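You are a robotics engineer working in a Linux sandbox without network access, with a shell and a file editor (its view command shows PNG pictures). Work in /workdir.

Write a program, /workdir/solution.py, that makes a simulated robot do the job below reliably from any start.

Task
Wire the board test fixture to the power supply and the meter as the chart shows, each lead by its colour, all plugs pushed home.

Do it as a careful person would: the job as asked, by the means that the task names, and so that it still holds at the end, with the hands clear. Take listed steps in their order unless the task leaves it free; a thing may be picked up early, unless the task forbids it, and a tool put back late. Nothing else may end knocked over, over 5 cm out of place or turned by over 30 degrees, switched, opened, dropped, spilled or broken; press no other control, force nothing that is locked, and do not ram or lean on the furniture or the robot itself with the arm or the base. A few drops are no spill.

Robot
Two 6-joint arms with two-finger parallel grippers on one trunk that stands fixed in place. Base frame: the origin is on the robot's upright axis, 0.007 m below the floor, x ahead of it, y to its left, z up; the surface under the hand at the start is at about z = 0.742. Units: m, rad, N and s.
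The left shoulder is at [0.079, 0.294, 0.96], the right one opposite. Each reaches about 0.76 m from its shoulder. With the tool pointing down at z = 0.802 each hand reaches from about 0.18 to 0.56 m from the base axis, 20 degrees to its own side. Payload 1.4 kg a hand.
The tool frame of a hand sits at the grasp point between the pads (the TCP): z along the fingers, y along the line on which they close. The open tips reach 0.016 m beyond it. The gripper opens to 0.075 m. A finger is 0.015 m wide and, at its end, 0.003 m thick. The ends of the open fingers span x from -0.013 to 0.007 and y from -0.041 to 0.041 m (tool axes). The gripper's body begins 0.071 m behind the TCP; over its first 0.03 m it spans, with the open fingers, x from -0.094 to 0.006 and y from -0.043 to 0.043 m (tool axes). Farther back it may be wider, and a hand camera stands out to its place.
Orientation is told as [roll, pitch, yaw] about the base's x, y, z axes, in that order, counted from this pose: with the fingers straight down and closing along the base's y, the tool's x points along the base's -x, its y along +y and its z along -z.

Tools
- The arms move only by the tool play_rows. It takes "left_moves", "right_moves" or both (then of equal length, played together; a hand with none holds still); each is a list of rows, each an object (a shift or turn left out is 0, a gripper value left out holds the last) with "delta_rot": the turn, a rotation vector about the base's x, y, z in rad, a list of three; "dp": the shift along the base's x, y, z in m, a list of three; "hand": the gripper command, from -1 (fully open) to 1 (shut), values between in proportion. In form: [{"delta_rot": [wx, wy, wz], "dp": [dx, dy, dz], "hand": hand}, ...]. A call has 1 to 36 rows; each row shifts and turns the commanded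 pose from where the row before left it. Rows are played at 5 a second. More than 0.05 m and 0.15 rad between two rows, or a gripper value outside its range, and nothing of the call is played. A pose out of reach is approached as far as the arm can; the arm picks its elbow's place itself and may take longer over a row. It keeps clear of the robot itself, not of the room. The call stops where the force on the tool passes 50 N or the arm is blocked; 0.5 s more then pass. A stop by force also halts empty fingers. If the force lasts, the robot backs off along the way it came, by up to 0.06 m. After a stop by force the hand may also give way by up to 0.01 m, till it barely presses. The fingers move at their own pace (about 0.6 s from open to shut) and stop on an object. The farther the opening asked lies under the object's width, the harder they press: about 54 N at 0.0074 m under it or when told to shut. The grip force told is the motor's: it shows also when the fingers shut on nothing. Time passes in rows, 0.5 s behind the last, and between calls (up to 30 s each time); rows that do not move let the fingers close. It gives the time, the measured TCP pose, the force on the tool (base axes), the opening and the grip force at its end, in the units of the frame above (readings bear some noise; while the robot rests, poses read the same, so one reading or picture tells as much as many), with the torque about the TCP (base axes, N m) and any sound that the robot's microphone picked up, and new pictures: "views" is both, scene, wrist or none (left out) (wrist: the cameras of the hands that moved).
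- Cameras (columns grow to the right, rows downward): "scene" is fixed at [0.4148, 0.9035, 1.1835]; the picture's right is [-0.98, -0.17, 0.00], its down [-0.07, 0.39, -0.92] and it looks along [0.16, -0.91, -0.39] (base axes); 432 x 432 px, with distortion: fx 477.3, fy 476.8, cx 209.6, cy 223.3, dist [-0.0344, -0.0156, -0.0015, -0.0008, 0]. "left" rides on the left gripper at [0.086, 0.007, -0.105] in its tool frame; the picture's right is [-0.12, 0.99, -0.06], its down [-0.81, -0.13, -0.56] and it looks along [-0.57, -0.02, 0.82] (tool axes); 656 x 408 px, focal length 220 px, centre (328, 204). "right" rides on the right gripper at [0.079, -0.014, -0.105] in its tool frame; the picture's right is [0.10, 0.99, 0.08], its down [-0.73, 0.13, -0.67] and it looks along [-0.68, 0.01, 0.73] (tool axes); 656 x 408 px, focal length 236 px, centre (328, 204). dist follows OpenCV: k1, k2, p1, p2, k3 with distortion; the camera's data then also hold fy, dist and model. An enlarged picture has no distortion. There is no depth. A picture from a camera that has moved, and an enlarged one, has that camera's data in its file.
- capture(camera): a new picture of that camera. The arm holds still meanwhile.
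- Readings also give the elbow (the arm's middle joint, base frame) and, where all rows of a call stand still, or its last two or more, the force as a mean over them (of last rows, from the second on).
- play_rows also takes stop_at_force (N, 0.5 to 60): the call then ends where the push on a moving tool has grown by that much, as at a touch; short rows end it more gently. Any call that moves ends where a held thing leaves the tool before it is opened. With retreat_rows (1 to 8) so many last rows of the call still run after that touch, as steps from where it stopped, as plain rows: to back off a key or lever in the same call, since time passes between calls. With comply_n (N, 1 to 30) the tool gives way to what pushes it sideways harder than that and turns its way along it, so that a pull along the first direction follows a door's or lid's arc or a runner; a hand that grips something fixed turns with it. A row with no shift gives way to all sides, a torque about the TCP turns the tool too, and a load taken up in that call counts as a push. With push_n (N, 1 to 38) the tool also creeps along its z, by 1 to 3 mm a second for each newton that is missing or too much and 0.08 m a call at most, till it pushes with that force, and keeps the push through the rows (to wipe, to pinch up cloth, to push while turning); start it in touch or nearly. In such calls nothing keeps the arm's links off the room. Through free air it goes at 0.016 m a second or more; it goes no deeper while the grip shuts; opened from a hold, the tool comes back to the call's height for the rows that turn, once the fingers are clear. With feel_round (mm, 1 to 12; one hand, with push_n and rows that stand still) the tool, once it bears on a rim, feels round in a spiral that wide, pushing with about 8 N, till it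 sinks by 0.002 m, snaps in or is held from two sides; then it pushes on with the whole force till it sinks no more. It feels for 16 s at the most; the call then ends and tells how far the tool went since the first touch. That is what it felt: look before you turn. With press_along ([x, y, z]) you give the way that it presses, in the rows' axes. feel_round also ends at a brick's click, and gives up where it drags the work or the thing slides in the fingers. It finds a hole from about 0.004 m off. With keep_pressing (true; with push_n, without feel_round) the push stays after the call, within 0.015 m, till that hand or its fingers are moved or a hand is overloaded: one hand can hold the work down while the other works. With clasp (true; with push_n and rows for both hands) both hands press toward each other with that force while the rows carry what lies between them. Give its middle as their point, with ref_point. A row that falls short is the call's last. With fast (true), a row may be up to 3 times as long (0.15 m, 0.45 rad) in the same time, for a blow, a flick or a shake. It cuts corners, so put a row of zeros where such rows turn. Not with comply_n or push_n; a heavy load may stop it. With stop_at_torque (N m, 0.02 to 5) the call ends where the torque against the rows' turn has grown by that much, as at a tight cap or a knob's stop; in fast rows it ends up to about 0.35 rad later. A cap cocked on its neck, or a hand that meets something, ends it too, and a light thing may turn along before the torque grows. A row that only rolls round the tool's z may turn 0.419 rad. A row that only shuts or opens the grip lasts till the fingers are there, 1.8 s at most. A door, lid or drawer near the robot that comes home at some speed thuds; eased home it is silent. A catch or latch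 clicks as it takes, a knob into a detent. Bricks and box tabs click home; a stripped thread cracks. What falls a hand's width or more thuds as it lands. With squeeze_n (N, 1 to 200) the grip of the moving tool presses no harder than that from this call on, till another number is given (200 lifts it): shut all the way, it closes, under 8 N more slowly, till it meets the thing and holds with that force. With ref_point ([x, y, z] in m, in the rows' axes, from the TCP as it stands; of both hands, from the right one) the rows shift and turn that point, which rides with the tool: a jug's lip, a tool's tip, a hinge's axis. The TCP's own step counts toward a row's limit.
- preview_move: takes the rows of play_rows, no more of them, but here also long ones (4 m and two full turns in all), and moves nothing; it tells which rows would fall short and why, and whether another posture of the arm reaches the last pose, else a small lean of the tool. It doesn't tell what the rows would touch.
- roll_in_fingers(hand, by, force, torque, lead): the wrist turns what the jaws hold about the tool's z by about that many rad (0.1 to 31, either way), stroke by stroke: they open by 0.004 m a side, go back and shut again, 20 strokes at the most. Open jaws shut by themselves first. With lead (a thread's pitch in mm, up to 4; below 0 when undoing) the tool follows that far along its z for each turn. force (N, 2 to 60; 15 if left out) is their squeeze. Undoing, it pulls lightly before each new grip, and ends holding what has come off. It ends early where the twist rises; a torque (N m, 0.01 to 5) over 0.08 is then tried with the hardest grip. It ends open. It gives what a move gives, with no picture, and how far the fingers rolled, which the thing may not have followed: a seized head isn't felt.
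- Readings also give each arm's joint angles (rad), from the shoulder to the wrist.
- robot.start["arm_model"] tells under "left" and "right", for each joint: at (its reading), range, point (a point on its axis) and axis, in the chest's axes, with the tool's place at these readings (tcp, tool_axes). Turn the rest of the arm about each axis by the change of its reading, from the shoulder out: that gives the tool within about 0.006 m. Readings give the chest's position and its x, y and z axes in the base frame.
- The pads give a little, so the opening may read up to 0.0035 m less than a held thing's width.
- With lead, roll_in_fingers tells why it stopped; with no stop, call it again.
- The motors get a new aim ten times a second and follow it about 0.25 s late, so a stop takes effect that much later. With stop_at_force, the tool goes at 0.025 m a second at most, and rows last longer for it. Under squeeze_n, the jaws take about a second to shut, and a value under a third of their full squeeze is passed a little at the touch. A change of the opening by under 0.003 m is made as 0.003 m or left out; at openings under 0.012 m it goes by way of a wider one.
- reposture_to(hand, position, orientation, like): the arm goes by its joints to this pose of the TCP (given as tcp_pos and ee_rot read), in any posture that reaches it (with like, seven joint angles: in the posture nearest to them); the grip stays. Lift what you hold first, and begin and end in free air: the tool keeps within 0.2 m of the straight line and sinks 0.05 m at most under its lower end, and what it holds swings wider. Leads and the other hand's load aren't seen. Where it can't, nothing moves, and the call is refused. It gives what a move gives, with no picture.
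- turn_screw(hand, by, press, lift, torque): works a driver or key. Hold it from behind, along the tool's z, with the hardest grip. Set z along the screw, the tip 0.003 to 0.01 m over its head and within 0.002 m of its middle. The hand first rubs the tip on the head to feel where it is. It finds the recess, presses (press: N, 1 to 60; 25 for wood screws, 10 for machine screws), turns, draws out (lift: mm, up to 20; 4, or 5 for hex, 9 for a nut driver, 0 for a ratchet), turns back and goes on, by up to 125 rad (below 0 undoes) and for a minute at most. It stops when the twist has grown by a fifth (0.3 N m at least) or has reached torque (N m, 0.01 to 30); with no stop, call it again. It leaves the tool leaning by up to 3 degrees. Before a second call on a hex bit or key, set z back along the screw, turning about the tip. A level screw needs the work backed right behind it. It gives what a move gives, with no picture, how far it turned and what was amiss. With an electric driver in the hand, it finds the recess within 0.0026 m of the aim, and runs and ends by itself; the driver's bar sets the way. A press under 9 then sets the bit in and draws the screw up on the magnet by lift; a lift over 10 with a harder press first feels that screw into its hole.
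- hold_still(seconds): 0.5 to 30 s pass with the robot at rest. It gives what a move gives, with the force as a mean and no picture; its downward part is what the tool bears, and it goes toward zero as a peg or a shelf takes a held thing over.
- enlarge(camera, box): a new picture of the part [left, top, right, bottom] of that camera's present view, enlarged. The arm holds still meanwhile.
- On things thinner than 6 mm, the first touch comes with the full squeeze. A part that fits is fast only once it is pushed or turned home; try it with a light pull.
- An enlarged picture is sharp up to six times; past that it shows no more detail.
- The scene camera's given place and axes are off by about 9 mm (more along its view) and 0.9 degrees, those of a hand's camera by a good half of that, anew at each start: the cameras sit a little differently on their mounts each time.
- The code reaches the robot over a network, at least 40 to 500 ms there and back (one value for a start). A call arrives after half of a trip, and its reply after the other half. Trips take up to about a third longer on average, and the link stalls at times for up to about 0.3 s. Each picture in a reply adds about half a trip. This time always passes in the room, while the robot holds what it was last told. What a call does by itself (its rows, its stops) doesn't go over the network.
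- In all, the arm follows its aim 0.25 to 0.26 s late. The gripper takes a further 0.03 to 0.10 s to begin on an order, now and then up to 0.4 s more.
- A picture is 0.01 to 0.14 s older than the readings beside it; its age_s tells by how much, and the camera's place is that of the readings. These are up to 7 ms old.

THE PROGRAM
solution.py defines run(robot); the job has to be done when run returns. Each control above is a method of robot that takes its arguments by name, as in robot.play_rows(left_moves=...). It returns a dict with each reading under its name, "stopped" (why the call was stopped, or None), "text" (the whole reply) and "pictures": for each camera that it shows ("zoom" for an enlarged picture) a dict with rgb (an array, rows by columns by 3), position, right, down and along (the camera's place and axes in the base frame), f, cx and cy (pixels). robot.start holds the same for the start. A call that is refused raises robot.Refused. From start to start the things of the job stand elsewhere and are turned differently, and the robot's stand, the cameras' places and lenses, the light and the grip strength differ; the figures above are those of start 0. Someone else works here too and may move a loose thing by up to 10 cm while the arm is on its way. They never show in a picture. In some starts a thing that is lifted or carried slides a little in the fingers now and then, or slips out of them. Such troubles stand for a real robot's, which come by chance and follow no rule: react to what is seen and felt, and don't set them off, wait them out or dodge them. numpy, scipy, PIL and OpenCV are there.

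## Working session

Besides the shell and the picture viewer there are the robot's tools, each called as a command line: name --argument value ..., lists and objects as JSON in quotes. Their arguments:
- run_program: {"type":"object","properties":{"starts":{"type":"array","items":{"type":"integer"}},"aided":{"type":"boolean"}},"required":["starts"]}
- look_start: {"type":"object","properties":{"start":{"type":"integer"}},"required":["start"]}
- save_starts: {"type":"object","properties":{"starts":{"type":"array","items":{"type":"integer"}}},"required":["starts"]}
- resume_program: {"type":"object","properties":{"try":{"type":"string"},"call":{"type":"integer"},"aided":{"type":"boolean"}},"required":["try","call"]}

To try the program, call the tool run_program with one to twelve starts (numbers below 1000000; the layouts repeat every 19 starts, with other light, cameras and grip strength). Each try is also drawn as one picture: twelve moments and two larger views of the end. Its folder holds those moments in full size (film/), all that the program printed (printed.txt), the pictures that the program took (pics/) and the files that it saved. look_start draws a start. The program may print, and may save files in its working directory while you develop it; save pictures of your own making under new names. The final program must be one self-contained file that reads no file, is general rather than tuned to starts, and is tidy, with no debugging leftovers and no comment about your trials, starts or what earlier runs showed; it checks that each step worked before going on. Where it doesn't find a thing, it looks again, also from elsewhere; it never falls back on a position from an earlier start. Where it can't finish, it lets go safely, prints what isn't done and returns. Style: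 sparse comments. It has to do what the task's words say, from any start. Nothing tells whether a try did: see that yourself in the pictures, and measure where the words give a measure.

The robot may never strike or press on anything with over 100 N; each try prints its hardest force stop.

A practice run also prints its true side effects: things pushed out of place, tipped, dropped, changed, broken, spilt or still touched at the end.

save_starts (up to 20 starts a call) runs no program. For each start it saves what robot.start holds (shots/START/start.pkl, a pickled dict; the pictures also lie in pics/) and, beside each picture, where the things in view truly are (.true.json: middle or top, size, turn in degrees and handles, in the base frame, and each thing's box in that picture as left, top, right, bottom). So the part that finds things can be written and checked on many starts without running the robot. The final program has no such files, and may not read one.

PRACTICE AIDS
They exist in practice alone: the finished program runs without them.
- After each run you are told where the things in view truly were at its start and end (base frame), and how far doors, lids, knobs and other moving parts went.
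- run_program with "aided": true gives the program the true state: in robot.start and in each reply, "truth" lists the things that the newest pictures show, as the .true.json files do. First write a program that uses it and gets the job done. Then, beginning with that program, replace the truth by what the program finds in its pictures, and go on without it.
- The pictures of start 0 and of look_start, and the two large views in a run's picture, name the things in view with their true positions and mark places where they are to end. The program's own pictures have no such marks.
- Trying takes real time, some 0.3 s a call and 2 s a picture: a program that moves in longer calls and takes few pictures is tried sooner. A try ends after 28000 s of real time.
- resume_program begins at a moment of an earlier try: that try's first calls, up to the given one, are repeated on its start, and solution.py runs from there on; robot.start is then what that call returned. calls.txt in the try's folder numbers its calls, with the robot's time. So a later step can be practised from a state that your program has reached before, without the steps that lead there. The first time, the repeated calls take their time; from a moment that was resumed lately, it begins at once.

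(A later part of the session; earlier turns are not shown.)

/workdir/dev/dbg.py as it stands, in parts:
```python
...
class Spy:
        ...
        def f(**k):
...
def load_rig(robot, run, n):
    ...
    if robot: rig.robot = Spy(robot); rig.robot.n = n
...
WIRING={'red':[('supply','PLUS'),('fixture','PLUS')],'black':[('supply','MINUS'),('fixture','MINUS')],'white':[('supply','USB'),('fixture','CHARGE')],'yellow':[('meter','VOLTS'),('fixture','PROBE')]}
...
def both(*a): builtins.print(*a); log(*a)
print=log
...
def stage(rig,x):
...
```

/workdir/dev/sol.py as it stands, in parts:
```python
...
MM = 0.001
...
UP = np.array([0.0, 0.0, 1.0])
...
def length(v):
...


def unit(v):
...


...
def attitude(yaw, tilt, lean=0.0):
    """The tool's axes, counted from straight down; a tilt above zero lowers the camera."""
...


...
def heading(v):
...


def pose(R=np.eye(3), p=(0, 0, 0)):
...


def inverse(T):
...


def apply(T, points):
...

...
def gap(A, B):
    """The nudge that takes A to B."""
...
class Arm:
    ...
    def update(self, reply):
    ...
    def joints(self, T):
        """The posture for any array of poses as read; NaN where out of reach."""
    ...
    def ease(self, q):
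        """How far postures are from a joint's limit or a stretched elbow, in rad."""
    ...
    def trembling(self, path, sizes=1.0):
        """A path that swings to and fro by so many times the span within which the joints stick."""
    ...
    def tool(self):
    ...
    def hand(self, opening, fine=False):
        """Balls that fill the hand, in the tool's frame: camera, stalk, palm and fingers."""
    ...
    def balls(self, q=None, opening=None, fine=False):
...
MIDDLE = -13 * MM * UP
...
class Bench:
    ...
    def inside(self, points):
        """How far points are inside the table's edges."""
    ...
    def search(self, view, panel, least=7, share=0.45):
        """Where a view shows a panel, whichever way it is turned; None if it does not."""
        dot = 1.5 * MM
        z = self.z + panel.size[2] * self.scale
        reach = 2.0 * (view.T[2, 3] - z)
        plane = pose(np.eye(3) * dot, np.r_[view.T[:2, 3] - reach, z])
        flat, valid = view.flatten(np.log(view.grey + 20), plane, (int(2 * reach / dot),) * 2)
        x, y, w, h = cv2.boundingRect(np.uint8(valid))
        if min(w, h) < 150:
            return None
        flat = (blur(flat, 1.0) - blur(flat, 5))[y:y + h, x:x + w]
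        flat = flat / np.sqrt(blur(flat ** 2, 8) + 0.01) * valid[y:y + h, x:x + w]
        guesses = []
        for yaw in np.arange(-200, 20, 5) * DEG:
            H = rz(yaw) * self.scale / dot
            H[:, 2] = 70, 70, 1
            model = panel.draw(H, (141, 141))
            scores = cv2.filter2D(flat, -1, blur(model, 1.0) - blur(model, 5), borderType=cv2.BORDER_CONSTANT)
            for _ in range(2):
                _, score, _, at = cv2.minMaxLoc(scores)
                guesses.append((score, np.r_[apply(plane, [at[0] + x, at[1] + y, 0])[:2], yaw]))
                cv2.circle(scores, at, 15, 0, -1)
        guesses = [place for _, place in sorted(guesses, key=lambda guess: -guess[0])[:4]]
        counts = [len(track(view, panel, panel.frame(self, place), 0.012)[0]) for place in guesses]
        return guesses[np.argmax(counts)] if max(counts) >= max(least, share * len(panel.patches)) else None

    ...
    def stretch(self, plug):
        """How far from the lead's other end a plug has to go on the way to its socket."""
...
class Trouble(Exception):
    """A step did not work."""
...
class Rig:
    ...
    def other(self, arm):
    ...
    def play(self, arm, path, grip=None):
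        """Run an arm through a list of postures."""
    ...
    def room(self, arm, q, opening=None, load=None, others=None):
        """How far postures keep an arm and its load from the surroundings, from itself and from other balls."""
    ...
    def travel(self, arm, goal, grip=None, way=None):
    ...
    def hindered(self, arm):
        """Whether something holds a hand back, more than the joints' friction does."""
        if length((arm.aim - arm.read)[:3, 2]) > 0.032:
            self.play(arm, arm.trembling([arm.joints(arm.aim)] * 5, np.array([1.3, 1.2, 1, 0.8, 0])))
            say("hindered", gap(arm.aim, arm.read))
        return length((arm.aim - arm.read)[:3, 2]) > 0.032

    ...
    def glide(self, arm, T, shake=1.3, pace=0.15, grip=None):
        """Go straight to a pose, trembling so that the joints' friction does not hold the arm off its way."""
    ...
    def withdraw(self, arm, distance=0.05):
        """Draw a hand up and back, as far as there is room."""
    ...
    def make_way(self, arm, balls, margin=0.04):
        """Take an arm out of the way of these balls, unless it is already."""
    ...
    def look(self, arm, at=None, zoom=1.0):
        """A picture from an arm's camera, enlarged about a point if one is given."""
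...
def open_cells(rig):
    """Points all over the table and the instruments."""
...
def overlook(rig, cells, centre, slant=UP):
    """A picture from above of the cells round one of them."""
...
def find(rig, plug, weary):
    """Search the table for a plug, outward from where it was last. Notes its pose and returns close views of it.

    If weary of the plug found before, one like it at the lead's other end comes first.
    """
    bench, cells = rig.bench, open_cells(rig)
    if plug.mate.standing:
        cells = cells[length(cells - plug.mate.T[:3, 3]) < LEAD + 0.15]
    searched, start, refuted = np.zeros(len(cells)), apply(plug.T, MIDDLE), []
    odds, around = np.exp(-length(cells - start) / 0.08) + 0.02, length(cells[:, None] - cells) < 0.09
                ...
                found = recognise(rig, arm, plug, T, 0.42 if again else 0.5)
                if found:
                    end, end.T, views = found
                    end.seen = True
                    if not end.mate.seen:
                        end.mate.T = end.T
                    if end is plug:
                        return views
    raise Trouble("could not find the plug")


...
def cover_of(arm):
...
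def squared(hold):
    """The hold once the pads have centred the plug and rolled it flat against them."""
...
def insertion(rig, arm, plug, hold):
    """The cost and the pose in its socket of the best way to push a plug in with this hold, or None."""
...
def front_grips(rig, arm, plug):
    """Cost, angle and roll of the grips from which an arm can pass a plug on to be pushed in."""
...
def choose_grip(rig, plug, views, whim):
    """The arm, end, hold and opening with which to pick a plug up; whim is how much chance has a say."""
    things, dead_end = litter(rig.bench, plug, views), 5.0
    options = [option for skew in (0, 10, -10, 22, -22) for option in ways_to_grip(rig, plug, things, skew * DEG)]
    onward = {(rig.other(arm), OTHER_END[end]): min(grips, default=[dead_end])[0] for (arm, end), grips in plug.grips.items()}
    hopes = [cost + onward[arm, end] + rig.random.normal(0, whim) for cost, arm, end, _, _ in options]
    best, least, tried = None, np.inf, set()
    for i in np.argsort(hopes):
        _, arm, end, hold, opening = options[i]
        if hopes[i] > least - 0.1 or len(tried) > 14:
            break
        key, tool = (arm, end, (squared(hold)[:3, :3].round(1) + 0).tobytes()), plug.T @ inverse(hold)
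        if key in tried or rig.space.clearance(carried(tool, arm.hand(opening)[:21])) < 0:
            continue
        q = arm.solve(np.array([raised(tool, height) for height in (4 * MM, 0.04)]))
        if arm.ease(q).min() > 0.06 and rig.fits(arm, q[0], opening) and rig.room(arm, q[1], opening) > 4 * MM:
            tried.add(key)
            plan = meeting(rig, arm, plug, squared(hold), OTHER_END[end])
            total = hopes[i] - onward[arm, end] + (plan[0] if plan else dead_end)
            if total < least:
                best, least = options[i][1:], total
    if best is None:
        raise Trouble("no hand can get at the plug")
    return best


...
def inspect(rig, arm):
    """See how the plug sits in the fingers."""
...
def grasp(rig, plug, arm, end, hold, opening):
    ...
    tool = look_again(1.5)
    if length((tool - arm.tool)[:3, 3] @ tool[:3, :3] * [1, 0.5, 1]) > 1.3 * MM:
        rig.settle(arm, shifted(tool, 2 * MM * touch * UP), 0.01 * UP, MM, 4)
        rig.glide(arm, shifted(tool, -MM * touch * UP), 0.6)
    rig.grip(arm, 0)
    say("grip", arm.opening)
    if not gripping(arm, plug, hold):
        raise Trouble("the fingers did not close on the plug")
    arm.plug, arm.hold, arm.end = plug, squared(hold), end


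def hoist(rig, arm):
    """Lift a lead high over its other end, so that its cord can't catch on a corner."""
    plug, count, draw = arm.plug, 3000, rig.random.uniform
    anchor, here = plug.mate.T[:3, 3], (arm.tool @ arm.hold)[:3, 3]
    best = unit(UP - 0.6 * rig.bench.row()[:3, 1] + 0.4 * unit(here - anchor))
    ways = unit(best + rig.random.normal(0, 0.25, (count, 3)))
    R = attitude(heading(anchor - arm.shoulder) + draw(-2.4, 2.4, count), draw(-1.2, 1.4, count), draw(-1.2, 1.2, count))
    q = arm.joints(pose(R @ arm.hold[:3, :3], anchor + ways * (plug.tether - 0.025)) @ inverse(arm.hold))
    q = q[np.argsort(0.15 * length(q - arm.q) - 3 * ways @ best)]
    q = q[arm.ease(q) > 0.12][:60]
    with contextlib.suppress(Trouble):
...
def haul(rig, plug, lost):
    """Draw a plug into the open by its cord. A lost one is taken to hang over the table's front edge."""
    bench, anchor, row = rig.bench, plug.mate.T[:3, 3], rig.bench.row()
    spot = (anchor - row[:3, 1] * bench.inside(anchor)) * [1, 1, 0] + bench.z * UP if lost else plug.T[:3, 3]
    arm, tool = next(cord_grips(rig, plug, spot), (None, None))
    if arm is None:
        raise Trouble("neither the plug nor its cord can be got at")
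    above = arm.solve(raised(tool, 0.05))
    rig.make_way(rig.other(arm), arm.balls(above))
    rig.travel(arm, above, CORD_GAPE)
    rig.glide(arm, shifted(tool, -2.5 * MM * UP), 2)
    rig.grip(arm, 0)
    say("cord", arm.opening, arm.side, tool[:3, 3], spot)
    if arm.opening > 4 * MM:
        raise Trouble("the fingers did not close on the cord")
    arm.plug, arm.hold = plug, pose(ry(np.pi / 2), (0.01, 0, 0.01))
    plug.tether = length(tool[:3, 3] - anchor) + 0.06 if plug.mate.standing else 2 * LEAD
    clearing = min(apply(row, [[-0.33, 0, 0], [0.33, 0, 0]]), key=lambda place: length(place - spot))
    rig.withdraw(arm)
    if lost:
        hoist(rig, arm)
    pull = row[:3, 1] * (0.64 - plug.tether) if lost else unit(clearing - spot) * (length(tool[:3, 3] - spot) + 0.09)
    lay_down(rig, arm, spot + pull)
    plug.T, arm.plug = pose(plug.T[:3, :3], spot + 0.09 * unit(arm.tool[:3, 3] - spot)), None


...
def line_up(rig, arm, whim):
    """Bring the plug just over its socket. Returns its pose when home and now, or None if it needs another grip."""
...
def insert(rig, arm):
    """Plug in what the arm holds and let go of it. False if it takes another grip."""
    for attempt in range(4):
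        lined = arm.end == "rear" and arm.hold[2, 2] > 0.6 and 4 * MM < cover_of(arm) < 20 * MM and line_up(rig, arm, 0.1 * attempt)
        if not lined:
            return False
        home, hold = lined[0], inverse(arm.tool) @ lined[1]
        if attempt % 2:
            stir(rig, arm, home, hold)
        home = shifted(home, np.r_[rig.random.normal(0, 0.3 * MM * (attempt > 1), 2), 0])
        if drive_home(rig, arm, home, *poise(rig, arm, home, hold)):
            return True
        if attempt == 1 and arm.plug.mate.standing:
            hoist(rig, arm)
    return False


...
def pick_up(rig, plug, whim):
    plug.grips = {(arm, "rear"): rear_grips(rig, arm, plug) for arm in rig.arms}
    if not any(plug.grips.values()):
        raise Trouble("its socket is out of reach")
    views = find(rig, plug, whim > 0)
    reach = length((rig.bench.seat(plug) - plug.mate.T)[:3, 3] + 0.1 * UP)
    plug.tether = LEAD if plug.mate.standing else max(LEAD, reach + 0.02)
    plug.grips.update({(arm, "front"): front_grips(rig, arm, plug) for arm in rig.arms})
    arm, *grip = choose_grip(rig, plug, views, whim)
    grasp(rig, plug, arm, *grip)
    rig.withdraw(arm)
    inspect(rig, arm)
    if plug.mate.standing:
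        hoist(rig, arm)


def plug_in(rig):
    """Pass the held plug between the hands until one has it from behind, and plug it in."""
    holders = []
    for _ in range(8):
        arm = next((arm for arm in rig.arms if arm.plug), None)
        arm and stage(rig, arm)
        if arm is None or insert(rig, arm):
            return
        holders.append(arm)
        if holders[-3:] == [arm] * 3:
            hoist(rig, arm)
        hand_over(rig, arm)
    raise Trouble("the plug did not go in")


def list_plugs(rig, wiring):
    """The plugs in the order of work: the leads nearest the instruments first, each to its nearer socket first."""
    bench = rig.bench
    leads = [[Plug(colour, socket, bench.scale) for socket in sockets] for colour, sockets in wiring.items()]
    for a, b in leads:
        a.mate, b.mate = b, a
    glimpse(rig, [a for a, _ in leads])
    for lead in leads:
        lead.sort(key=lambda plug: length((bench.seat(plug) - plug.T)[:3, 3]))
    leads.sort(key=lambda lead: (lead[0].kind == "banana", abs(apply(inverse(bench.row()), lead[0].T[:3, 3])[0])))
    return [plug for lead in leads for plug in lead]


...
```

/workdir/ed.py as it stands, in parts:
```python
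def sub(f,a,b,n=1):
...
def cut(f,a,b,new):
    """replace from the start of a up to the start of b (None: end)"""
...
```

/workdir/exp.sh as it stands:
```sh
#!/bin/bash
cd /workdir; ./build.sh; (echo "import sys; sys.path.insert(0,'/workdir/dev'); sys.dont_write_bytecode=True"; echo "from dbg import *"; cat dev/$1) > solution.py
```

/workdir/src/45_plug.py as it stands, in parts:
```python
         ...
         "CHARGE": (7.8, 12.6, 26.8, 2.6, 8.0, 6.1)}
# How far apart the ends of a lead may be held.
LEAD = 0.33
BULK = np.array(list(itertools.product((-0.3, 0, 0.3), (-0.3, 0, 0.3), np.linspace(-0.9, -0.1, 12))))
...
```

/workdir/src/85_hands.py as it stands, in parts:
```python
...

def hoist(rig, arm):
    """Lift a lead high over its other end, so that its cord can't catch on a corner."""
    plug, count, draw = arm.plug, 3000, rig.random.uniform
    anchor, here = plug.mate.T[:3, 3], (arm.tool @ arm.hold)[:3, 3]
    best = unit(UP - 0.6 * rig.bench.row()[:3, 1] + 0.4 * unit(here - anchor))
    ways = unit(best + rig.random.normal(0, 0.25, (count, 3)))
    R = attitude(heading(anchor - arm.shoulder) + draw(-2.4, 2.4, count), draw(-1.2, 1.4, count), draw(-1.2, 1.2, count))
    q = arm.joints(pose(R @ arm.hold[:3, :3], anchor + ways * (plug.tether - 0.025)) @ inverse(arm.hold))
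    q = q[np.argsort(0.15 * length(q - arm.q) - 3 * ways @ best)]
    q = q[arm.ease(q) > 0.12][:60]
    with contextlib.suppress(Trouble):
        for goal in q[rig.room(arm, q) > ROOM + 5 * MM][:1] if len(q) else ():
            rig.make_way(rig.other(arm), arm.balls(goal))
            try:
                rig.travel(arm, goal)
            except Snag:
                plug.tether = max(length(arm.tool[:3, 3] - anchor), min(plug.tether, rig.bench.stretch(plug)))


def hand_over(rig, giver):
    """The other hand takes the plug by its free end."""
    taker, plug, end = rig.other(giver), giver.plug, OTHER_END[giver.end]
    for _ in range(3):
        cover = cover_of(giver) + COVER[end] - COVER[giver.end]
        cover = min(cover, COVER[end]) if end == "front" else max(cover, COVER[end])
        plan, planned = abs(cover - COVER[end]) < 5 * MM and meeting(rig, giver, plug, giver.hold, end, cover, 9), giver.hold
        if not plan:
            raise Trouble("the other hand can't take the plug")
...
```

```bash
cd /workdir/dev; cat > /tmp/a.py <<'E'
from dbg import *
import os
for run in sorted(os.listdir('/workdir/runs')):
    if not ('030'<=run[:3]<='036'): continue
    fs=sorted(int(f.split('rig')[-1][:-4]) for f in glob.glob(f'/workdir/runs/{run}/rig*.pkl'))
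    if len(fs)<8: continue
    st=int(run.split('start')[1]); first={}; hand={}
    for n in fs:
        try: rig=load_rig(None,run,n)[0]
        except Exception as e: continue
        for a in rig.arms:
            if a.plug:
                k=(a.plug.colour,a.plug.socket); first.setdefault(k,(n,a.plug.T.copy(),a.plug.mate.standing)); hand.setdefault(k,[]).append(a.side[0]+a.end[0])
    b=rig.bench; print(run,'L',st%19,'fix',b.panels['fixture'].place[:2].round(2))
    for c in WIRING:
        ks=sorted([k for k in first if k[0]==c],key=lambda k:first[k][0])
        print('   ',c.ljust(6),' | '.join(f"{k[1][0][:3]} {apply(first[k][1],MIDDLE)[:2].round(2)} in{b.inside(first[k][1][:3,3]):.2f} {''.join(hand[k])}" for k in ks))
E
python3 - < /tmp/a.py
```

```text
032_start42 L 4 fix [0.34 0.02]
    red    sup [0.26 0.42] in0.06 lrrflr | fix [0.26 0.43] in0.07 lfrr
    black  sup [0.43 0.38] in0.14 lrrflr | fix [0.41 0.41] in0.09 lfrr
    white  fix [ 0.29 -0.24] in0.17 rrlfrr | sup [ 0.48 -0.19] in0.21 rflr
    yellow met [ 0.42 -0.34] in0.15 rflr | fix [ 0.41 -0.28] in0.19 rflr
032_start44 L 6 fix [ 0.34 -0.06]
    red    sup [0.25 0.35] in0.09 lrrflr | fix [0.25 0.27] in0.10 lrrflr
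    black  fix [0.25 0.25] in0.11 lrrflr | sup [0.22 0.19] in0.07 lrrflr
    white  fix [ 0.27 -0.32] in0.10 rrrrlfrr | sup [ 0.27 -0.34] in0.11 rflr
    yellow met [ 0.37 -0.29] in0.20 rrlfrr | fix [ 0.26 -0.29] in0.09 rflr
033_start38 L 0 fix [0.54 0.02]
    red    sup [0.46 0.43] in0.08 lrlrrflr | fix [0.49 0.42] in0.08 lrrflr
    black  sup [0.47 0.3 ] in0.10 lrrflr | fix [0.44 0.34] in0.08 lfrr
    white  fix [ 0.51 -0.27] in0.19 rfrfrfrfrfrfrfrfrrlfrrlfrr | sup [ 0.52 -0.29] in0.17 rflr
    yellow met [ 0.51 -0.44] in0.03 rrrrrrlflfrr | fix [ 0.46 -0.39] in0.07 rrlfrr
033_start39 L 1 fix [ 0.35 -0.06]
    red    sup [0.51 0.32] in0.11 lrrflr | fix [0.44 0.19] in0.24 lfrr
    black  sup [0.4  0.29] in0.14 lfrr | fix [0.43 0.27] in0.15 lfrr
    white  fix [ 0.27 -0.27] in0.13 rrlfrr | sup [ 0.2  -0.25] in0.06 rrlfrr
    yellow met [ 0.32 -0.34] in0.18 rrlfrr | fix [ 0.24 -0.44] in0.10 rrlfrr
033_start40 L 2 fix [ 0.38 -0.07]
    red    sup [0.34 0.22] in0.15 lfrr | fix [0.24 0.28] in0.05 lrrflr
    black  fix [0.28 0.14] in0.09 rrlflflflfrr
    white  fix [ 0.49 -0.23] in0.25 rfrfrfrflr | sup [ 0.41 -0.34] in0.23 rflr
    yellow met [ 0.35 -0.46] in0.12 rrlflfrrlf | fix [ 0.31 -0.43] in0.14 rflr
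033_start60 L 3 fix [ 0.51 -0.01]
    red    sup [0.39 0.34] in0.10 lrrflr | fix [0.4  0.28] in0.12 lfrrrrlrrfrflrlrlrrflr
    black  sup [0.53 0.28] in0.21 lrlrlrlrrfrflr | fix [0.56 0.35] in0.13 lrrflr
    white  fix [ 0.34 -0.29] in0.08 rrlfrr | sup [ 0.34 -0.33] in0.08 rflr
    yellow met [ 0.49 -0.43] in0.06 rrrrlfrr | fix [ 0.37 -0.35] in0.11 rflrrrlflflflfrr
036_start43 L 5 fix [0.32 0.  ]
    red    sup [0.45 0.4 ] in0.09 lrrflr | fix [0.31 0.23] in0.16 lflf
    black  sup [0.39 0.34] in0.16 lrrflr | fix [0.3  0.28] in0.16 lfrr
    white  fix [ 0.31 -0.21] in0.17 rrlfrr
    yellow met [ 0.49 -0.32] in0.17 rrlfrrrr | fix [ 0.44 -0.21] in0.22 rrlfrr
036_start45 L 7 fix [0.38 0.01]
    red    sup [0.26 0.35] in0.05 lrrflr | fix [0.32 0.29] in0.11 lfrr
    black  sup [0.47 0.34] in0.17 lrrflr | fix [0.47 0.39] in0.10 lfrr
    white  fix [ 0.48 -0.25] in0.26 rflr | sup [ 0.44 -0.29] in0.20 rflr
    yellow met [ 0.48 -0.4 ] in0.09 rrlfrr | fix [ 0.44 -0.31] in0.17 rrlfrr
036_start46 L 8 fix [0.5  0.01]
    red    sup [0.35 0.27] in0.08 lrrflr | fix [0.36 0.34] in0.11 lfrr
    black  sup [0.39 0.32] in0.13 lrrflr | fix [0.43 0.33] in0.17 lfrr
    white  fix [ 0.5  -0.29] in0.17 rflr | sup [ 0.42 -0.26] in0.10 rflr
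    yellow met [ 0.54 -0.41] in0.07 rrlfrr | fix [ 0.46 -0.38] in0.10 rrlfrr
036_start47 L 9 fix [0.33 0.18]
    red    sup [0.39 0.39] in0.08 lrlrrflrlrlrrflr | fix [0.52 0.18] in0.23 lrrflr
    black  sup [0.41 0.22] in0.11 lrrflr | fix [0.39 0.1 ] in0.09 lfrr
    white  fix [ 0.59 -0.28] in0.23 rrlfrr | sup [ 0.42 -0.31] in0.14 rflr
    yellow met [ 0.34 -0.33] in0.04 rrlfrr | fix [ 0.53 -0.15] in0.25 rfrfrfrfrfrfrfrfrf
```

```bash
cd /workdir; grep -n "CASES" src/*.py | head -3; grep -A3 "^CASES" src/*.py; grep -E "^ ?@" runs/036_start43/log.txt | head -8; grep -E "^ ?@" runs/036_start47/log.txt | sed -n 12,22p; cat ed.py
```

```text
src/30_panel.py:4:CASES = {
src/30_panel.py:26:        self.size = np.array(CASES[name][0]) * MM
src/30_panel.py:27:        self.sockets = {label: np.array([x, y, 0]) * MM for label, (x, y) in CASES[name][1].items()}
src/30_panel.py:CASES = {
src/30_panel.py-    "supply": ((132, 151, 49.1), {"PLUS": (-40, -46), "MINUS": (0, -46), "USB": (40, -46)}),
src/30_panel.py-    "fixture": ((166, 109, 30), {"PLUS": (-60, -28), "MINUS": (-20, -28), "CHARGE": (20, -28), "PROBE": (60, -28)}),
src/30_panel.py-    "meter": ((94, 156, 41.4), {"VOLTS": (-22, -48), "AMPS": (22, -48)}),
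@46 t108 w>fCHARGE
 @67 right rear a86 r0 p[20.5 -0.1 15.3] w 0.0112 cover 14.4
 @80 left front a135 r-90 p[1.5 0.2 9.2] w 0.0066 cover 9.4
 @94 right rear a4 r-0 p[ 2.4  0.1 29.9] w 0.0114 cover 13.6
@114 t252 w>sUSB
@129 t292 w>sUSB
@166 t397 w>sUSB
@208 t523 w>sUSB
@249 t539 b>fMINUS
 @267 left front a-77 r-180 p[-1.2  0.1 13.5] w 0.0095 cover 9.0
 @281 right rear a15 r90 p[ 5.3  0.1 30.4] w 0.0095 cover 13.7
@313 t666 y>mVOLTS
 @329 right rear a103 r0 p[21.3 -0.2  8.2] w 0.0095 cover 14.2
 @342 left front a-135 r90 p[-1.5  0.1  9.3] w 0.0095 cover 10.1
 @358 right rear a15 r180 p[ 5.2  0.2 30.9] w 0.0095 cover 14.2
@385 t818 y>fPROBE
@423 t902 y>fPROBE
@465 t993 y>fPROBE
@510 t1096 y>fPROBE
def sub(f,a,b,n=1):
    f='/workdir/'+f; s=open(f).read(); assert s.count(a)>=1,(f,a); assert n!=1 or s.count(a)==1,(f,a,s.count(a)); open(f,'w').write(s.replace(a,b))
def cut(f,a,b,new):
    """replace from the start of a up to the start of b (None: end)"""
    f='/workdir/'+f; s=open(f).read(); i=s.index(a); j=len(s) if b is None else s.index(b,i+1); open(f,'w').write(s[:i]+new+s[j:])
```

```bash
cd /workdir; cat > /tmp/p.py <<'E'
import sys; sys.path.insert(0,'/workdir')
from ed import *
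cut('src/85_hands.py','def hoist(','def hand_over(','''def lift_lead(rig, arm, anchor, best):
    """Take the held plug as far from a point as its tether allows, in about the given direction."""
    plug, count, draw = arm.plug, 4000, rig.random.uniform
    ways = unit(best + rig.random.normal(0, 0.22, (count, 3)))
    R = attitude(heading(anchor - arm.shoulder) + draw(-2.4, 2.4, count), draw(-1.2, 1.4, count), draw(-1.2, 1.2, count))
    q = arm.joints(pose(R @ arm.hold[:3, :3], anchor + ways * (plug.tether - 0.025)) @ inverse(arm.hold))
    q = q[np.argsort(0.15 * length(q - arm.q) - 30 * plug.tether ** 2 * ways @ best)]
    q = q[arm.ease(q) > 0.12][:60]
    with contextlib.suppress(Trouble):
        for goal in q[rig.room(arm, q) > ROOM + 5 * MM][:1] if len(q) else ():
            rig.make_way(rig.other(arm), arm.balls(goal))
            try:
                rig.travel(arm, goal)
            except Snag:
                plug.tether = max(length(arm.tool[:3, 3] - anchor), min(plug.tether, rig.bench.stretch(plug)))


def hoist(rig, arm):
    """Lift a lead high over its other end, so that its cord can't catch on a corner."""
    anchor, here = arm.plug.mate.T[:3, 3], (arm.tool @ arm.hold)[:3, 3]
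    lift_lead(rig, arm, anchor, unit(UP - 0.6 * rig.bench.row()[:3, 1] + 0.4 * unit(here - anchor)))


def draw_in(rig, arm):
    """Draw a lead's loose end away from the table's front edge, over which it might creep."""
    plug, (table, low, _) = arm.plug, rig.bench.table
    x, y, _ = apply(table, plug.mate.T[:3, 3])
    if y < low[1] + 0.23:
        spot = apply(inverse(table), [np.sign(x) * np.clip(abs(x), 0.32, 0.36), low[1] + 0.15, 0])
        plug.mate.T, plug.tether = pose(plug.mate.T[:3, :3], spot), WHOLE_LEAD
        lift_lead(rig, arm, spot, unit(UP + 0.55 * table[1, :3]))


''')
sub('src/45_plug.py','''# How far apart the ends of a lead may be held.
LEAD = 0.33''','''# How far apart the ends of a lead may be held without a pull, and how far they are apart when it is straight.
LEAD, WHOLE_LEAD = 0.33, 0.53''')
E
python3 /tmp/p.py
cat > dev/e16.py <<'E'
class Watch(Spy):
    def __getattr__(s, name):
        f=Spy.__getattr__(s,name)
        def g(**k):
            r=f(**k)
            if name=='play_rows':
                st=[f.name for f in traceback.extract_stack()][-7:-3]
                if 'push' in st or 'press' in st or 'settle' in st: return r
                T=s.r.capture(camera='scene')['truth']; P=[np.array(t['centre']) for t in T if t['name']==s.colour+' plug']
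                a=[a for a in s.rig.arms if a.plug]
                both(s.n,'>'.join(st[1:]),*[np.round(p,3) for p in P],*[np.round(r[x.side+'_tcp_pos'],2) for x in a])
            return r
        return g
def run(robot):
    run,n,c=('036_start43',94,'white') if robot.start['t']<400 else ('036_start47',358,'yellow')
    rig,_=load_rig(robot,run,n); rig.robot=Watch(robot); rig.robot.n=n; rig.robot.colour=c; rig.robot.rig=rig
    arm=[a for a in rig.arms if a.plug][0]
    draw_in(rig,arm); both('spot',arm.plug.mate.T[:3,3]); rig.look(arm)
    plug=arm.plug; both(insert(rig,arm))
    overlook(rig,open_cells(rig),plug.mate.T[:3,3])
E
./exp.sh e16.py
```

```text
(no output)
```

resume_program --try "036_start43" --call 94 --aided true

```text
start 43: the program ran to its end; ended at 298 s after 86 calls; force stops 0; side effects: none; picture: runs/044_start43/film.png
truly, at the start (base frame, m): red test lead middle [0.537, 0.452, 0.73]; red plug middle [0.444, 0.412, 0.733], turned 50.0 degrees; red plug middle [0.393, 0.448, 0.733], turned 103.0 degrees; black test lead middle [0.523, 0.316, 0.73]; black plug middle [0.394, 0.293, 0.733], turned 81.0 degrees; black plug middle [0.392, 0.347, 0.733], turned 80.0 degrees; white test lead middle [0.352, -0.337, 0.73]; white plug middle [0.217, -0.291, 0.732], turned 54.0 degrees; white plug middle [0.31, -0.208, 0.732], turned 58.0 degrees; yellow test lead middle [0.59, -0.233, 0.73]; yellow plug middle [0.494, -0.32, 0.733], turned 129.0 degrees; yellow plug middle [0.455, -0.239, 0.733], turned 137.0 degrees; bench power supply middle [0.351, 0.189, 0.755], turned -95.0 degrees; bench meter middle [0.335, -0.142, 0.751], turned -94.0 degrees; board test fixture middle [0.321, 0.009, 0.746], turned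 -92.0 degrees; wiring chart middle [0.603, 0.047, 0.869], turned -98.0 degrees
truly, at the end (base frame, m): red test lead middle [0.537, 0.452, 0.73]; red plug middle [0.444, 0.412, 0.733], turned 50.0 degrees; red plug middle [0.393, 0.448, 0.733], turned 103.0 degrees; black test lead middle [0.523, 0.316, 0.73]; black plug middle [0.394, 0.293, 0.733], turned 81.0 degrees; black plug middle [0.392, 0.347, 0.733], turned 80.0 degrees; white test lead middle [0.337, -0.16, 0.772]; white plug middle [0.454, -0.322, 0.732], turned 29.0 degrees; white plug middle [0.291, -0.009, 0.774], turned 177.0 degrees; yellow test lead middle [0.59, -0.233, 0.73]; yellow plug middle [0.494, -0.32, 0.733], turned 129.0 degrees; yellow plug middle [0.455, -0.239, 0.733], turned 137.0 degrees; bench meter middle [0.335, -0.142, 0.751], turned -94.0 degrees; bench power supply middle [0.351, 0.189, 0.755], turned -95.0 degrees; board test fixture middle [0.321, 0.009, 0.746], turned -92.0 degrees; wiring chart middle [0.603, 0.047, 0.869], turned -98.0 degrees
0.404 -0.233  0.908] [ 0.4  -0.25  0.92]
99 lift_lead>travel>tow [ 0.089 -0.253  0.704] [ 0.438 -0.254  0.941] [ 0.43 -0.27  0.95]
100 lift_lead>travel>tow [ 0.309 -0.32   0.732] [ 0.47  -0.277  0.985] [ 0.46 -0.29  1.  ]
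101 lift_lead>travel>tow [ 0.315 -0.319  0.734] [ 0.481 -0.286  1.006] [ 0.47 -0.3   1.02]
102 travel>tow>hindered [ 0.315 -0.319  0.734] [ 0.484 -0.29   1.011] [ 0.48 -0.3   1.02]
103 lift_lead>travel>tow [ 0.313 -0.318  0.738] [ 0.501 -0.309  1.057] [ 0.49 -0.32  1.07]
104 lift_lead>travel>tow [ 0.314 -0.319  0.742] [ 0.507 -0.317  1.085] [ 0.5  -0.33  1.1 ]
105 lift_lead>travel>tow [ 0.52  -0.382  0.75 ] [ 0.513 -0.332  1.141] [ 0.5  -0.34  1.16]
106 lift_lead>travel>tow [ 0.513 -0.386  0.755] [ 0.512 -0.335  1.153] [ 0.5  -0.34  1.17]
107 travel>tow>hindered [ 0.475 -0.375  0.757] [ 0.512 -0.339  1.16 ] [ 0.5  -0.35  1.17]
spot [ 0.2677 -0.3031  0.7288]
109 line_up>make_way>travel [ 0.461 -0.372  0.757] [ 0.512 -0.339  1.16 ] [ 0.5  -0.35  1.17]
110 line_up>travel>tow [ 0.461 -0.368  0.75 ] [ 0.516 -0.307  1.149] [ 0.5  -0.31  1.16]
111 line_up>travel>tow [ 0.461 -0.363  0.749] [ 0.518 -0.284  1.128] [ 0.51 -0.29  1.14]
112 line_up>travel>tow [ 0.46  -0.352  0.744] [ 0.514 -0.237  1.095] [ 0.5  -0.24  1.11]
113 line_up>travel>tow [ 0.459 -0.35   0.741] [ 0.508 -0.214  1.077] [ 0.5  -0.22  1.09]
114 line_up>travel>tow [ 0.495 -0.172  1.045] [ 0.49 -0.18  1.06]
115 line_up>travel>tow [ 0.476 -0.134  1.017] [ 0.47 -0.14  1.03]
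116 line_up>travel>tow [ 0.459 -0.345  0.734] [ 0.461 -0.116  1.   ] [ 0.46 -0.12  1.02]
117 line_up>travel>tow [ 0.459 -0.345  0.732] [ 0.436 -0.084  0.975] [ 0.43 -0.09  0.99]
118 line_up>travel>tow [ 0.459 -0.344  0.732] [ 0.408 -0.061  0.95 ] [ 0.4  -0.06  0.97]
119 line_up>travel>tow [ 0.458 -0.343  0.732] [ 0.362 -0.036  0.919] [ 0.36 -0.03  0.94]
120 line_up>travel>tow [ 0.457 -0.339  0.732] [ 0.331 -0.02   0.899] [ 0.33 -0.01  0.92]
121 line_up>travel>tow [ 0.453 -0.325  0.732] [ 0.295 -0.008  0.88 ] [ 0.29 -0.    0.9 ]
124 insert>line_up>glide [ 0.453 -0.322  0.732] [ 0.29  -0.011  0.787] [ 0.29 -0.    0.81]
126 triangulate>face>travel [ 0.453 -0.322  0.732] [ 0.29  -0.011  0.787] [ 0.29 -0.    0.81]
128 insert>poise>glide [ 0.453 -0.322  0.732] [ 0.29  -0.009  0.783] [0.29 0.   0.8 ]
145 insert>drive_home>grip [ 0.454 -0.322  0.732] [ 0.291 -0.008  0.774]
146 drive_home>withdraw>glide [ 0.454 -0.322  0.732] [ 0.291 -0.009  0.774]
True
147 overlook>face>travel [ 0.454 -0.322  0.732] [ 0.291 -0.009  0.774]
```

```bash
cd /workdir; head -5 runs/044_start43/printed.txt; grep hindered runs/044_start43/log.txt | grep -v '>'; sed -i 's/LEAD, WHOLE_LEAD = 0.33, 0.53/LEAD, WHOLE_LEAD = 0.33, 0.44/' src/45_plug.py; sed -i 's/both(s.n,/log(s.n,/' dev/e16.py; ./exp.sh e16.py
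```

```text
95 lift_lead>travel>tow [ 0.094 -0.243  0.558] [ 0.308 -0.191  0.861] [ 0.31 -0.21  0.87]
96 lift_lead>travel>tow [ 0.086 -0.239  0.594] [ 0.348 -0.206  0.874] [ 0.34 -0.22  0.88]
97 lift_lead>travel>tow [ 0.084 -0.242  0.636] [ 0.387 -0.225  0.894] [ 0.38 -0.24  0.9 ]
98 lift_lead>travel>tow [ 0.085 -0.244  0.657] [ 0.404 -0.233  0.908] [ 0.4  -0.25  0.92]
99 lift_lead>travel>tow [ 0.089 -0.253  0.704] [ 0.438 -0.254  0.941] [ 0.43 -0.27  0.95]
    hindered [-1.6  1.7 -2.7  5.2  5.4  4.7]
    hindered [-1.5  0.7 -4.   6.9 10.5  9.2]
```

resume_program --try "036_start47" --call 358 --aided true

```text
start 47: the program ran to its end; ended at 840 s after 67 calls; force stops 0; side effects: none; picture: runs/045_start47/film.png
truly, at the start (base frame, m): red test lead middle [0.519, 0.383, 0.742]; red plug middle [0.394, 0.343, 0.745], turned 95.0 degrees; red plug middle [0.39, 0.385, 0.745], turned 117.0 degrees; black test lead middle [0.51, 0.293, 0.743]; black plug middle [0.43, 0.195, 0.745], turned 138.0 degrees; black plug middle [0.407, 0.218, 0.745], turned 118.0 degrees; white test lead middle [0.686, -0.307, 0.742]; white plug middle [0.544, -0.296, 0.744], turned 84.0 degrees; white plug middle [0.584, -0.282, 0.743], turned 104.0 degrees; yellow test lead middle [0.454, -0.364, 0.742]; yellow plug middle [0.327, -0.361, 0.745], turned 96.0 degrees; yellow plug middle [0.327, -0.329, 0.745], turned 90.0 degrees; bench power supply middle [0.558, 0.178, 0.766], turned -104.0 degrees; board test fixture middle [0.494, -0.018, 0.757], turned -92.0 degrees; bench meter middle [0.574, -0.181, 0.762], turned -96.0 degrees
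truly, at the end (base frame, m): red test lead middle [0.519, 0.383, 0.742]; red plug middle [0.394, 0.343, 0.745], turned 95.0 degrees; red plug middle [0.39, 0.385, 0.745], turned 117.0 degrees; black test lead middle [0.405, 0.169, 0.808]; black plug middle [0.431, 0.068, 0.781], turned 120.0 degrees; black plug middle [0.501, 0.187, 0.8], turned 6.0 degrees; white test lead middle [0.387, 0.143, 0.8]; white plug middle [0.487, 0.15, 0.803], turned 161.0 degrees; white plug middle [0.403, 0.04, 0.785], turned 139.0 degrees; yellow test lead middle [0.541, -0.188, 0.795]; yellow plug middle [0.564, -0.345, 0.747], turned -177.0 degrees; yellow plug middle [0.528, -0.154, 0.792], turned -84.0 degrees; board test fixture middle [0.439, 0.034, 0.757], turned -131.0 degrees; bench meter middle [0.574, -0.181, 0.762], turned -96.0 degrees; bench power supply middle [0.545, 0.173, 0.766], turned -109.0 degrees; wiring chart middle [0.797, -0.037, 0.864], turned -82.0 degrees
spot [ 0.4331 -0.3287  0.7388]
True
```

```bash
cd /workdir; grep -E "lift_lead|hindered|spot|glide" runs/045_start47/log.txt | cut -c1-130
```

```text
359 lift_lead>travel>tow [ 0.399 -0.212  0.895] [ 0.4  -0.23  0.9 ]
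360 lift_lead>travel>tow [ 0.44  -0.227  0.902] [ 0.44 -0.25  0.91]
361 lift_lead>travel>tow [ 0.482 -0.251  0.921] [ 0.48 -0.27  0.93]
362 lift_lead>travel>tow [ 0.269 -0.214  0.681] [ 0.511 -0.268  0.941] [ 0.5  -0.28  0.95]
363 lift_lead>travel>tow [ 0.271 -0.228  0.722] [ 0.537 -0.286  0.971] [ 0.53 -0.3   0.98]
364 lift_lead>travel>tow [ 0.469 -0.36   0.747] [ 0.561 -0.307  1.007] [ 0.55 -0.32  1.02]
365 lift_lead>travel>tow [ 0.468 -0.362  0.751] [ 0.581 -0.329  1.051] [ 0.57 -0.33  1.06]
366 lift_lead>travel>tow [ 0.486 -0.363  0.761] [ 0.593 -0.348  1.101] [ 0.58 -0.35  1.11]
367 lift_lead>travel>tow [ 0.518 -0.363  0.762] [ 0.595 -0.353  1.115] [ 0.58 -0.35  1.12]
368 travel>tow>hindered [ 0.558 -0.362  0.763] [ 0.594 -0.352  1.123] [ 0.58 -0.35  1.13]
    hindered [ 1.8 -1.2 -2.1  6.6 13.7  9.9]
spot [ 0.4331 -0.3287  0.7388]
380 insert>line_up>glide [ 0.564 -0.344  0.747] [ 0.529 -0.157  0.816] [ 0.53 -0.16  0.84]
384 insert>poise>glide [ 0.564 -0.345  0.747] [ 0.528 -0.156  0.811] [ 0.53 -0.16  0.83]
399 drive_home>withdraw>glide [ 0.564 -0.345  0.747] [ 0.528 -0.154  0.792]
```

```bash
cd /workdir; cat > /tmp/p.py <<'E'
import sys; sys.path.insert(0,'/workdir')
from ed import *
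sub('src/45_plug.py','0.33, 0.44','0.33, 0.415')
sub('src/85_hands.py','unit(UP + 0.55 * table[1, :3])','unit(UP + 0.85 * table[1, :3])')
sub('src/85_hands.py','- 30 * plug.tether ** 2 * ways @ best','- 90 * plug.tether ** 3 * ways @ best')
sub('src/85_hands.py','length(tool[:3, 3] - anchor) + 0.06 if','length(tool[:3, 3] - anchor) + 0.02 if')
sub('src/85_hands.py','(0.64 - plug.tether)','(0.56 - plug.tether)')
sub('src/85_hands.py','''    arm.plug, arm.hold, arm.end = plug, squared(hold), end
''','''    arm.plug, arm.hold, arm.end = plug, squared(hold), end


def lift_off(rig, arm):
    """Lift what has been grasped, unless it turns out to be fast to something."""
    tool = arm.tool
    rig.withdraw(arm)
    if rig.hindered(arm):
        arm.plug = None
        rig.glide(arm, tool)
        raise Trouble("the plug is not free")
    inspect(rig, arm)
''')
sub('src/88_insert.py','''        lined = arm.end == "rear" and arm.hold[2, 2] > 0.6 and 4 * MM < cover_of(arm) < 20 * MM and line_up(rig, arm, 0.1 * attempt)
        if not lined:''','''        ready = arm.end == "rear" and arm.hold[2, 2] > 0.6 and 4 * MM < cover_of(arm) < 20 * MM
        if ready and attempt == 0 and not arm.plug.mate.standing and insertion(rig, arm, arm.plug, arm.hold):
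            draw_in(rig, arm)
        lined = ready and line_up(rig, arm, 0.1 * attempt)
        if not lined:''')
cut('src/95_run.py','    views = find(','def list_plugs','''    views = find(rig, plug, whim > 0)
    if not views:
        if plug.mate.standing:
            haul(rig, plug, lost=True)
        raise Trouble("could not find the plug")
    plug.tether = LEAD if plug.mate.standing else max(LEAD, rig.bench.stretch(plug))
    plug.grips.update({(arm, "front"): front_grips(rig, arm, plug) for arm in rig.arms})
    grip = choose_grip(rig, plug, views, whim)
    if not grip:
        if whim:
            haul(rig, plug, lost=False)
        raise Trouble("no hand can get at the plug")
    grasp(rig, plug, *grip)
    lift_off(rig, grip[0])
    if plug.mate.standing:
        hoist(rig, grip[0])


def plug_in(rig):
    """Pass the held plug between the hands until one has it from behind, and plug it in."""
    holders = []
    for _ in range(8):
        arm = next((arm for arm in rig.arms if arm.plug), None)
        arm and stage(rig, arm)
        try:
            if arm is None or insert(rig, arm):
                return
            holders.append(arm)
            if holders[-3:] == [arm] * 3:
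                hoist(rig, arm)
            hand_over(rig, arm)
        except Snag:
            say("snag", 0)
            hoist(rig, arm)
    raise Trouble("the plug did not go in")


''')
sub('src/75_find.py','''    raise Trouble("could not find the plug")''','''    return None''')
sub('src/75_find.py','Notes its pose and returns close views of it.','Notes its pose and returns close views, or None.')
sub('src/80_plan.py','''    if best is None:
        raise Trouble("no hand can get at the plug")
''','')
sub('src/80_plan.py','with which to pick a plug up; whim','with which to pick a plug up, or None; whim')
cut('src/60_rig.py','        if length((arm.aim - arm.read)[:3, 2]) > 0.032:','    def tow','''        if length((arm.aim - arm.read)[:3, 2]) < 0.03:
            return False
        self.play(arm, arm.trembling([arm.joints(arm.aim)] * 5, np.array([1.3, 1.2, 1, 0.8, 0])))
        say("hindered", gap(arm.aim, arm.read))
        return length((arm.aim - arm.read)[:3, 2]) > 0.026

''')
E
python3 /tmp/p.py; ./exp.sh full.py; python3 -m pyflakes dev/sol.py 2>/dev/null | head
```

```text
(no output)
```

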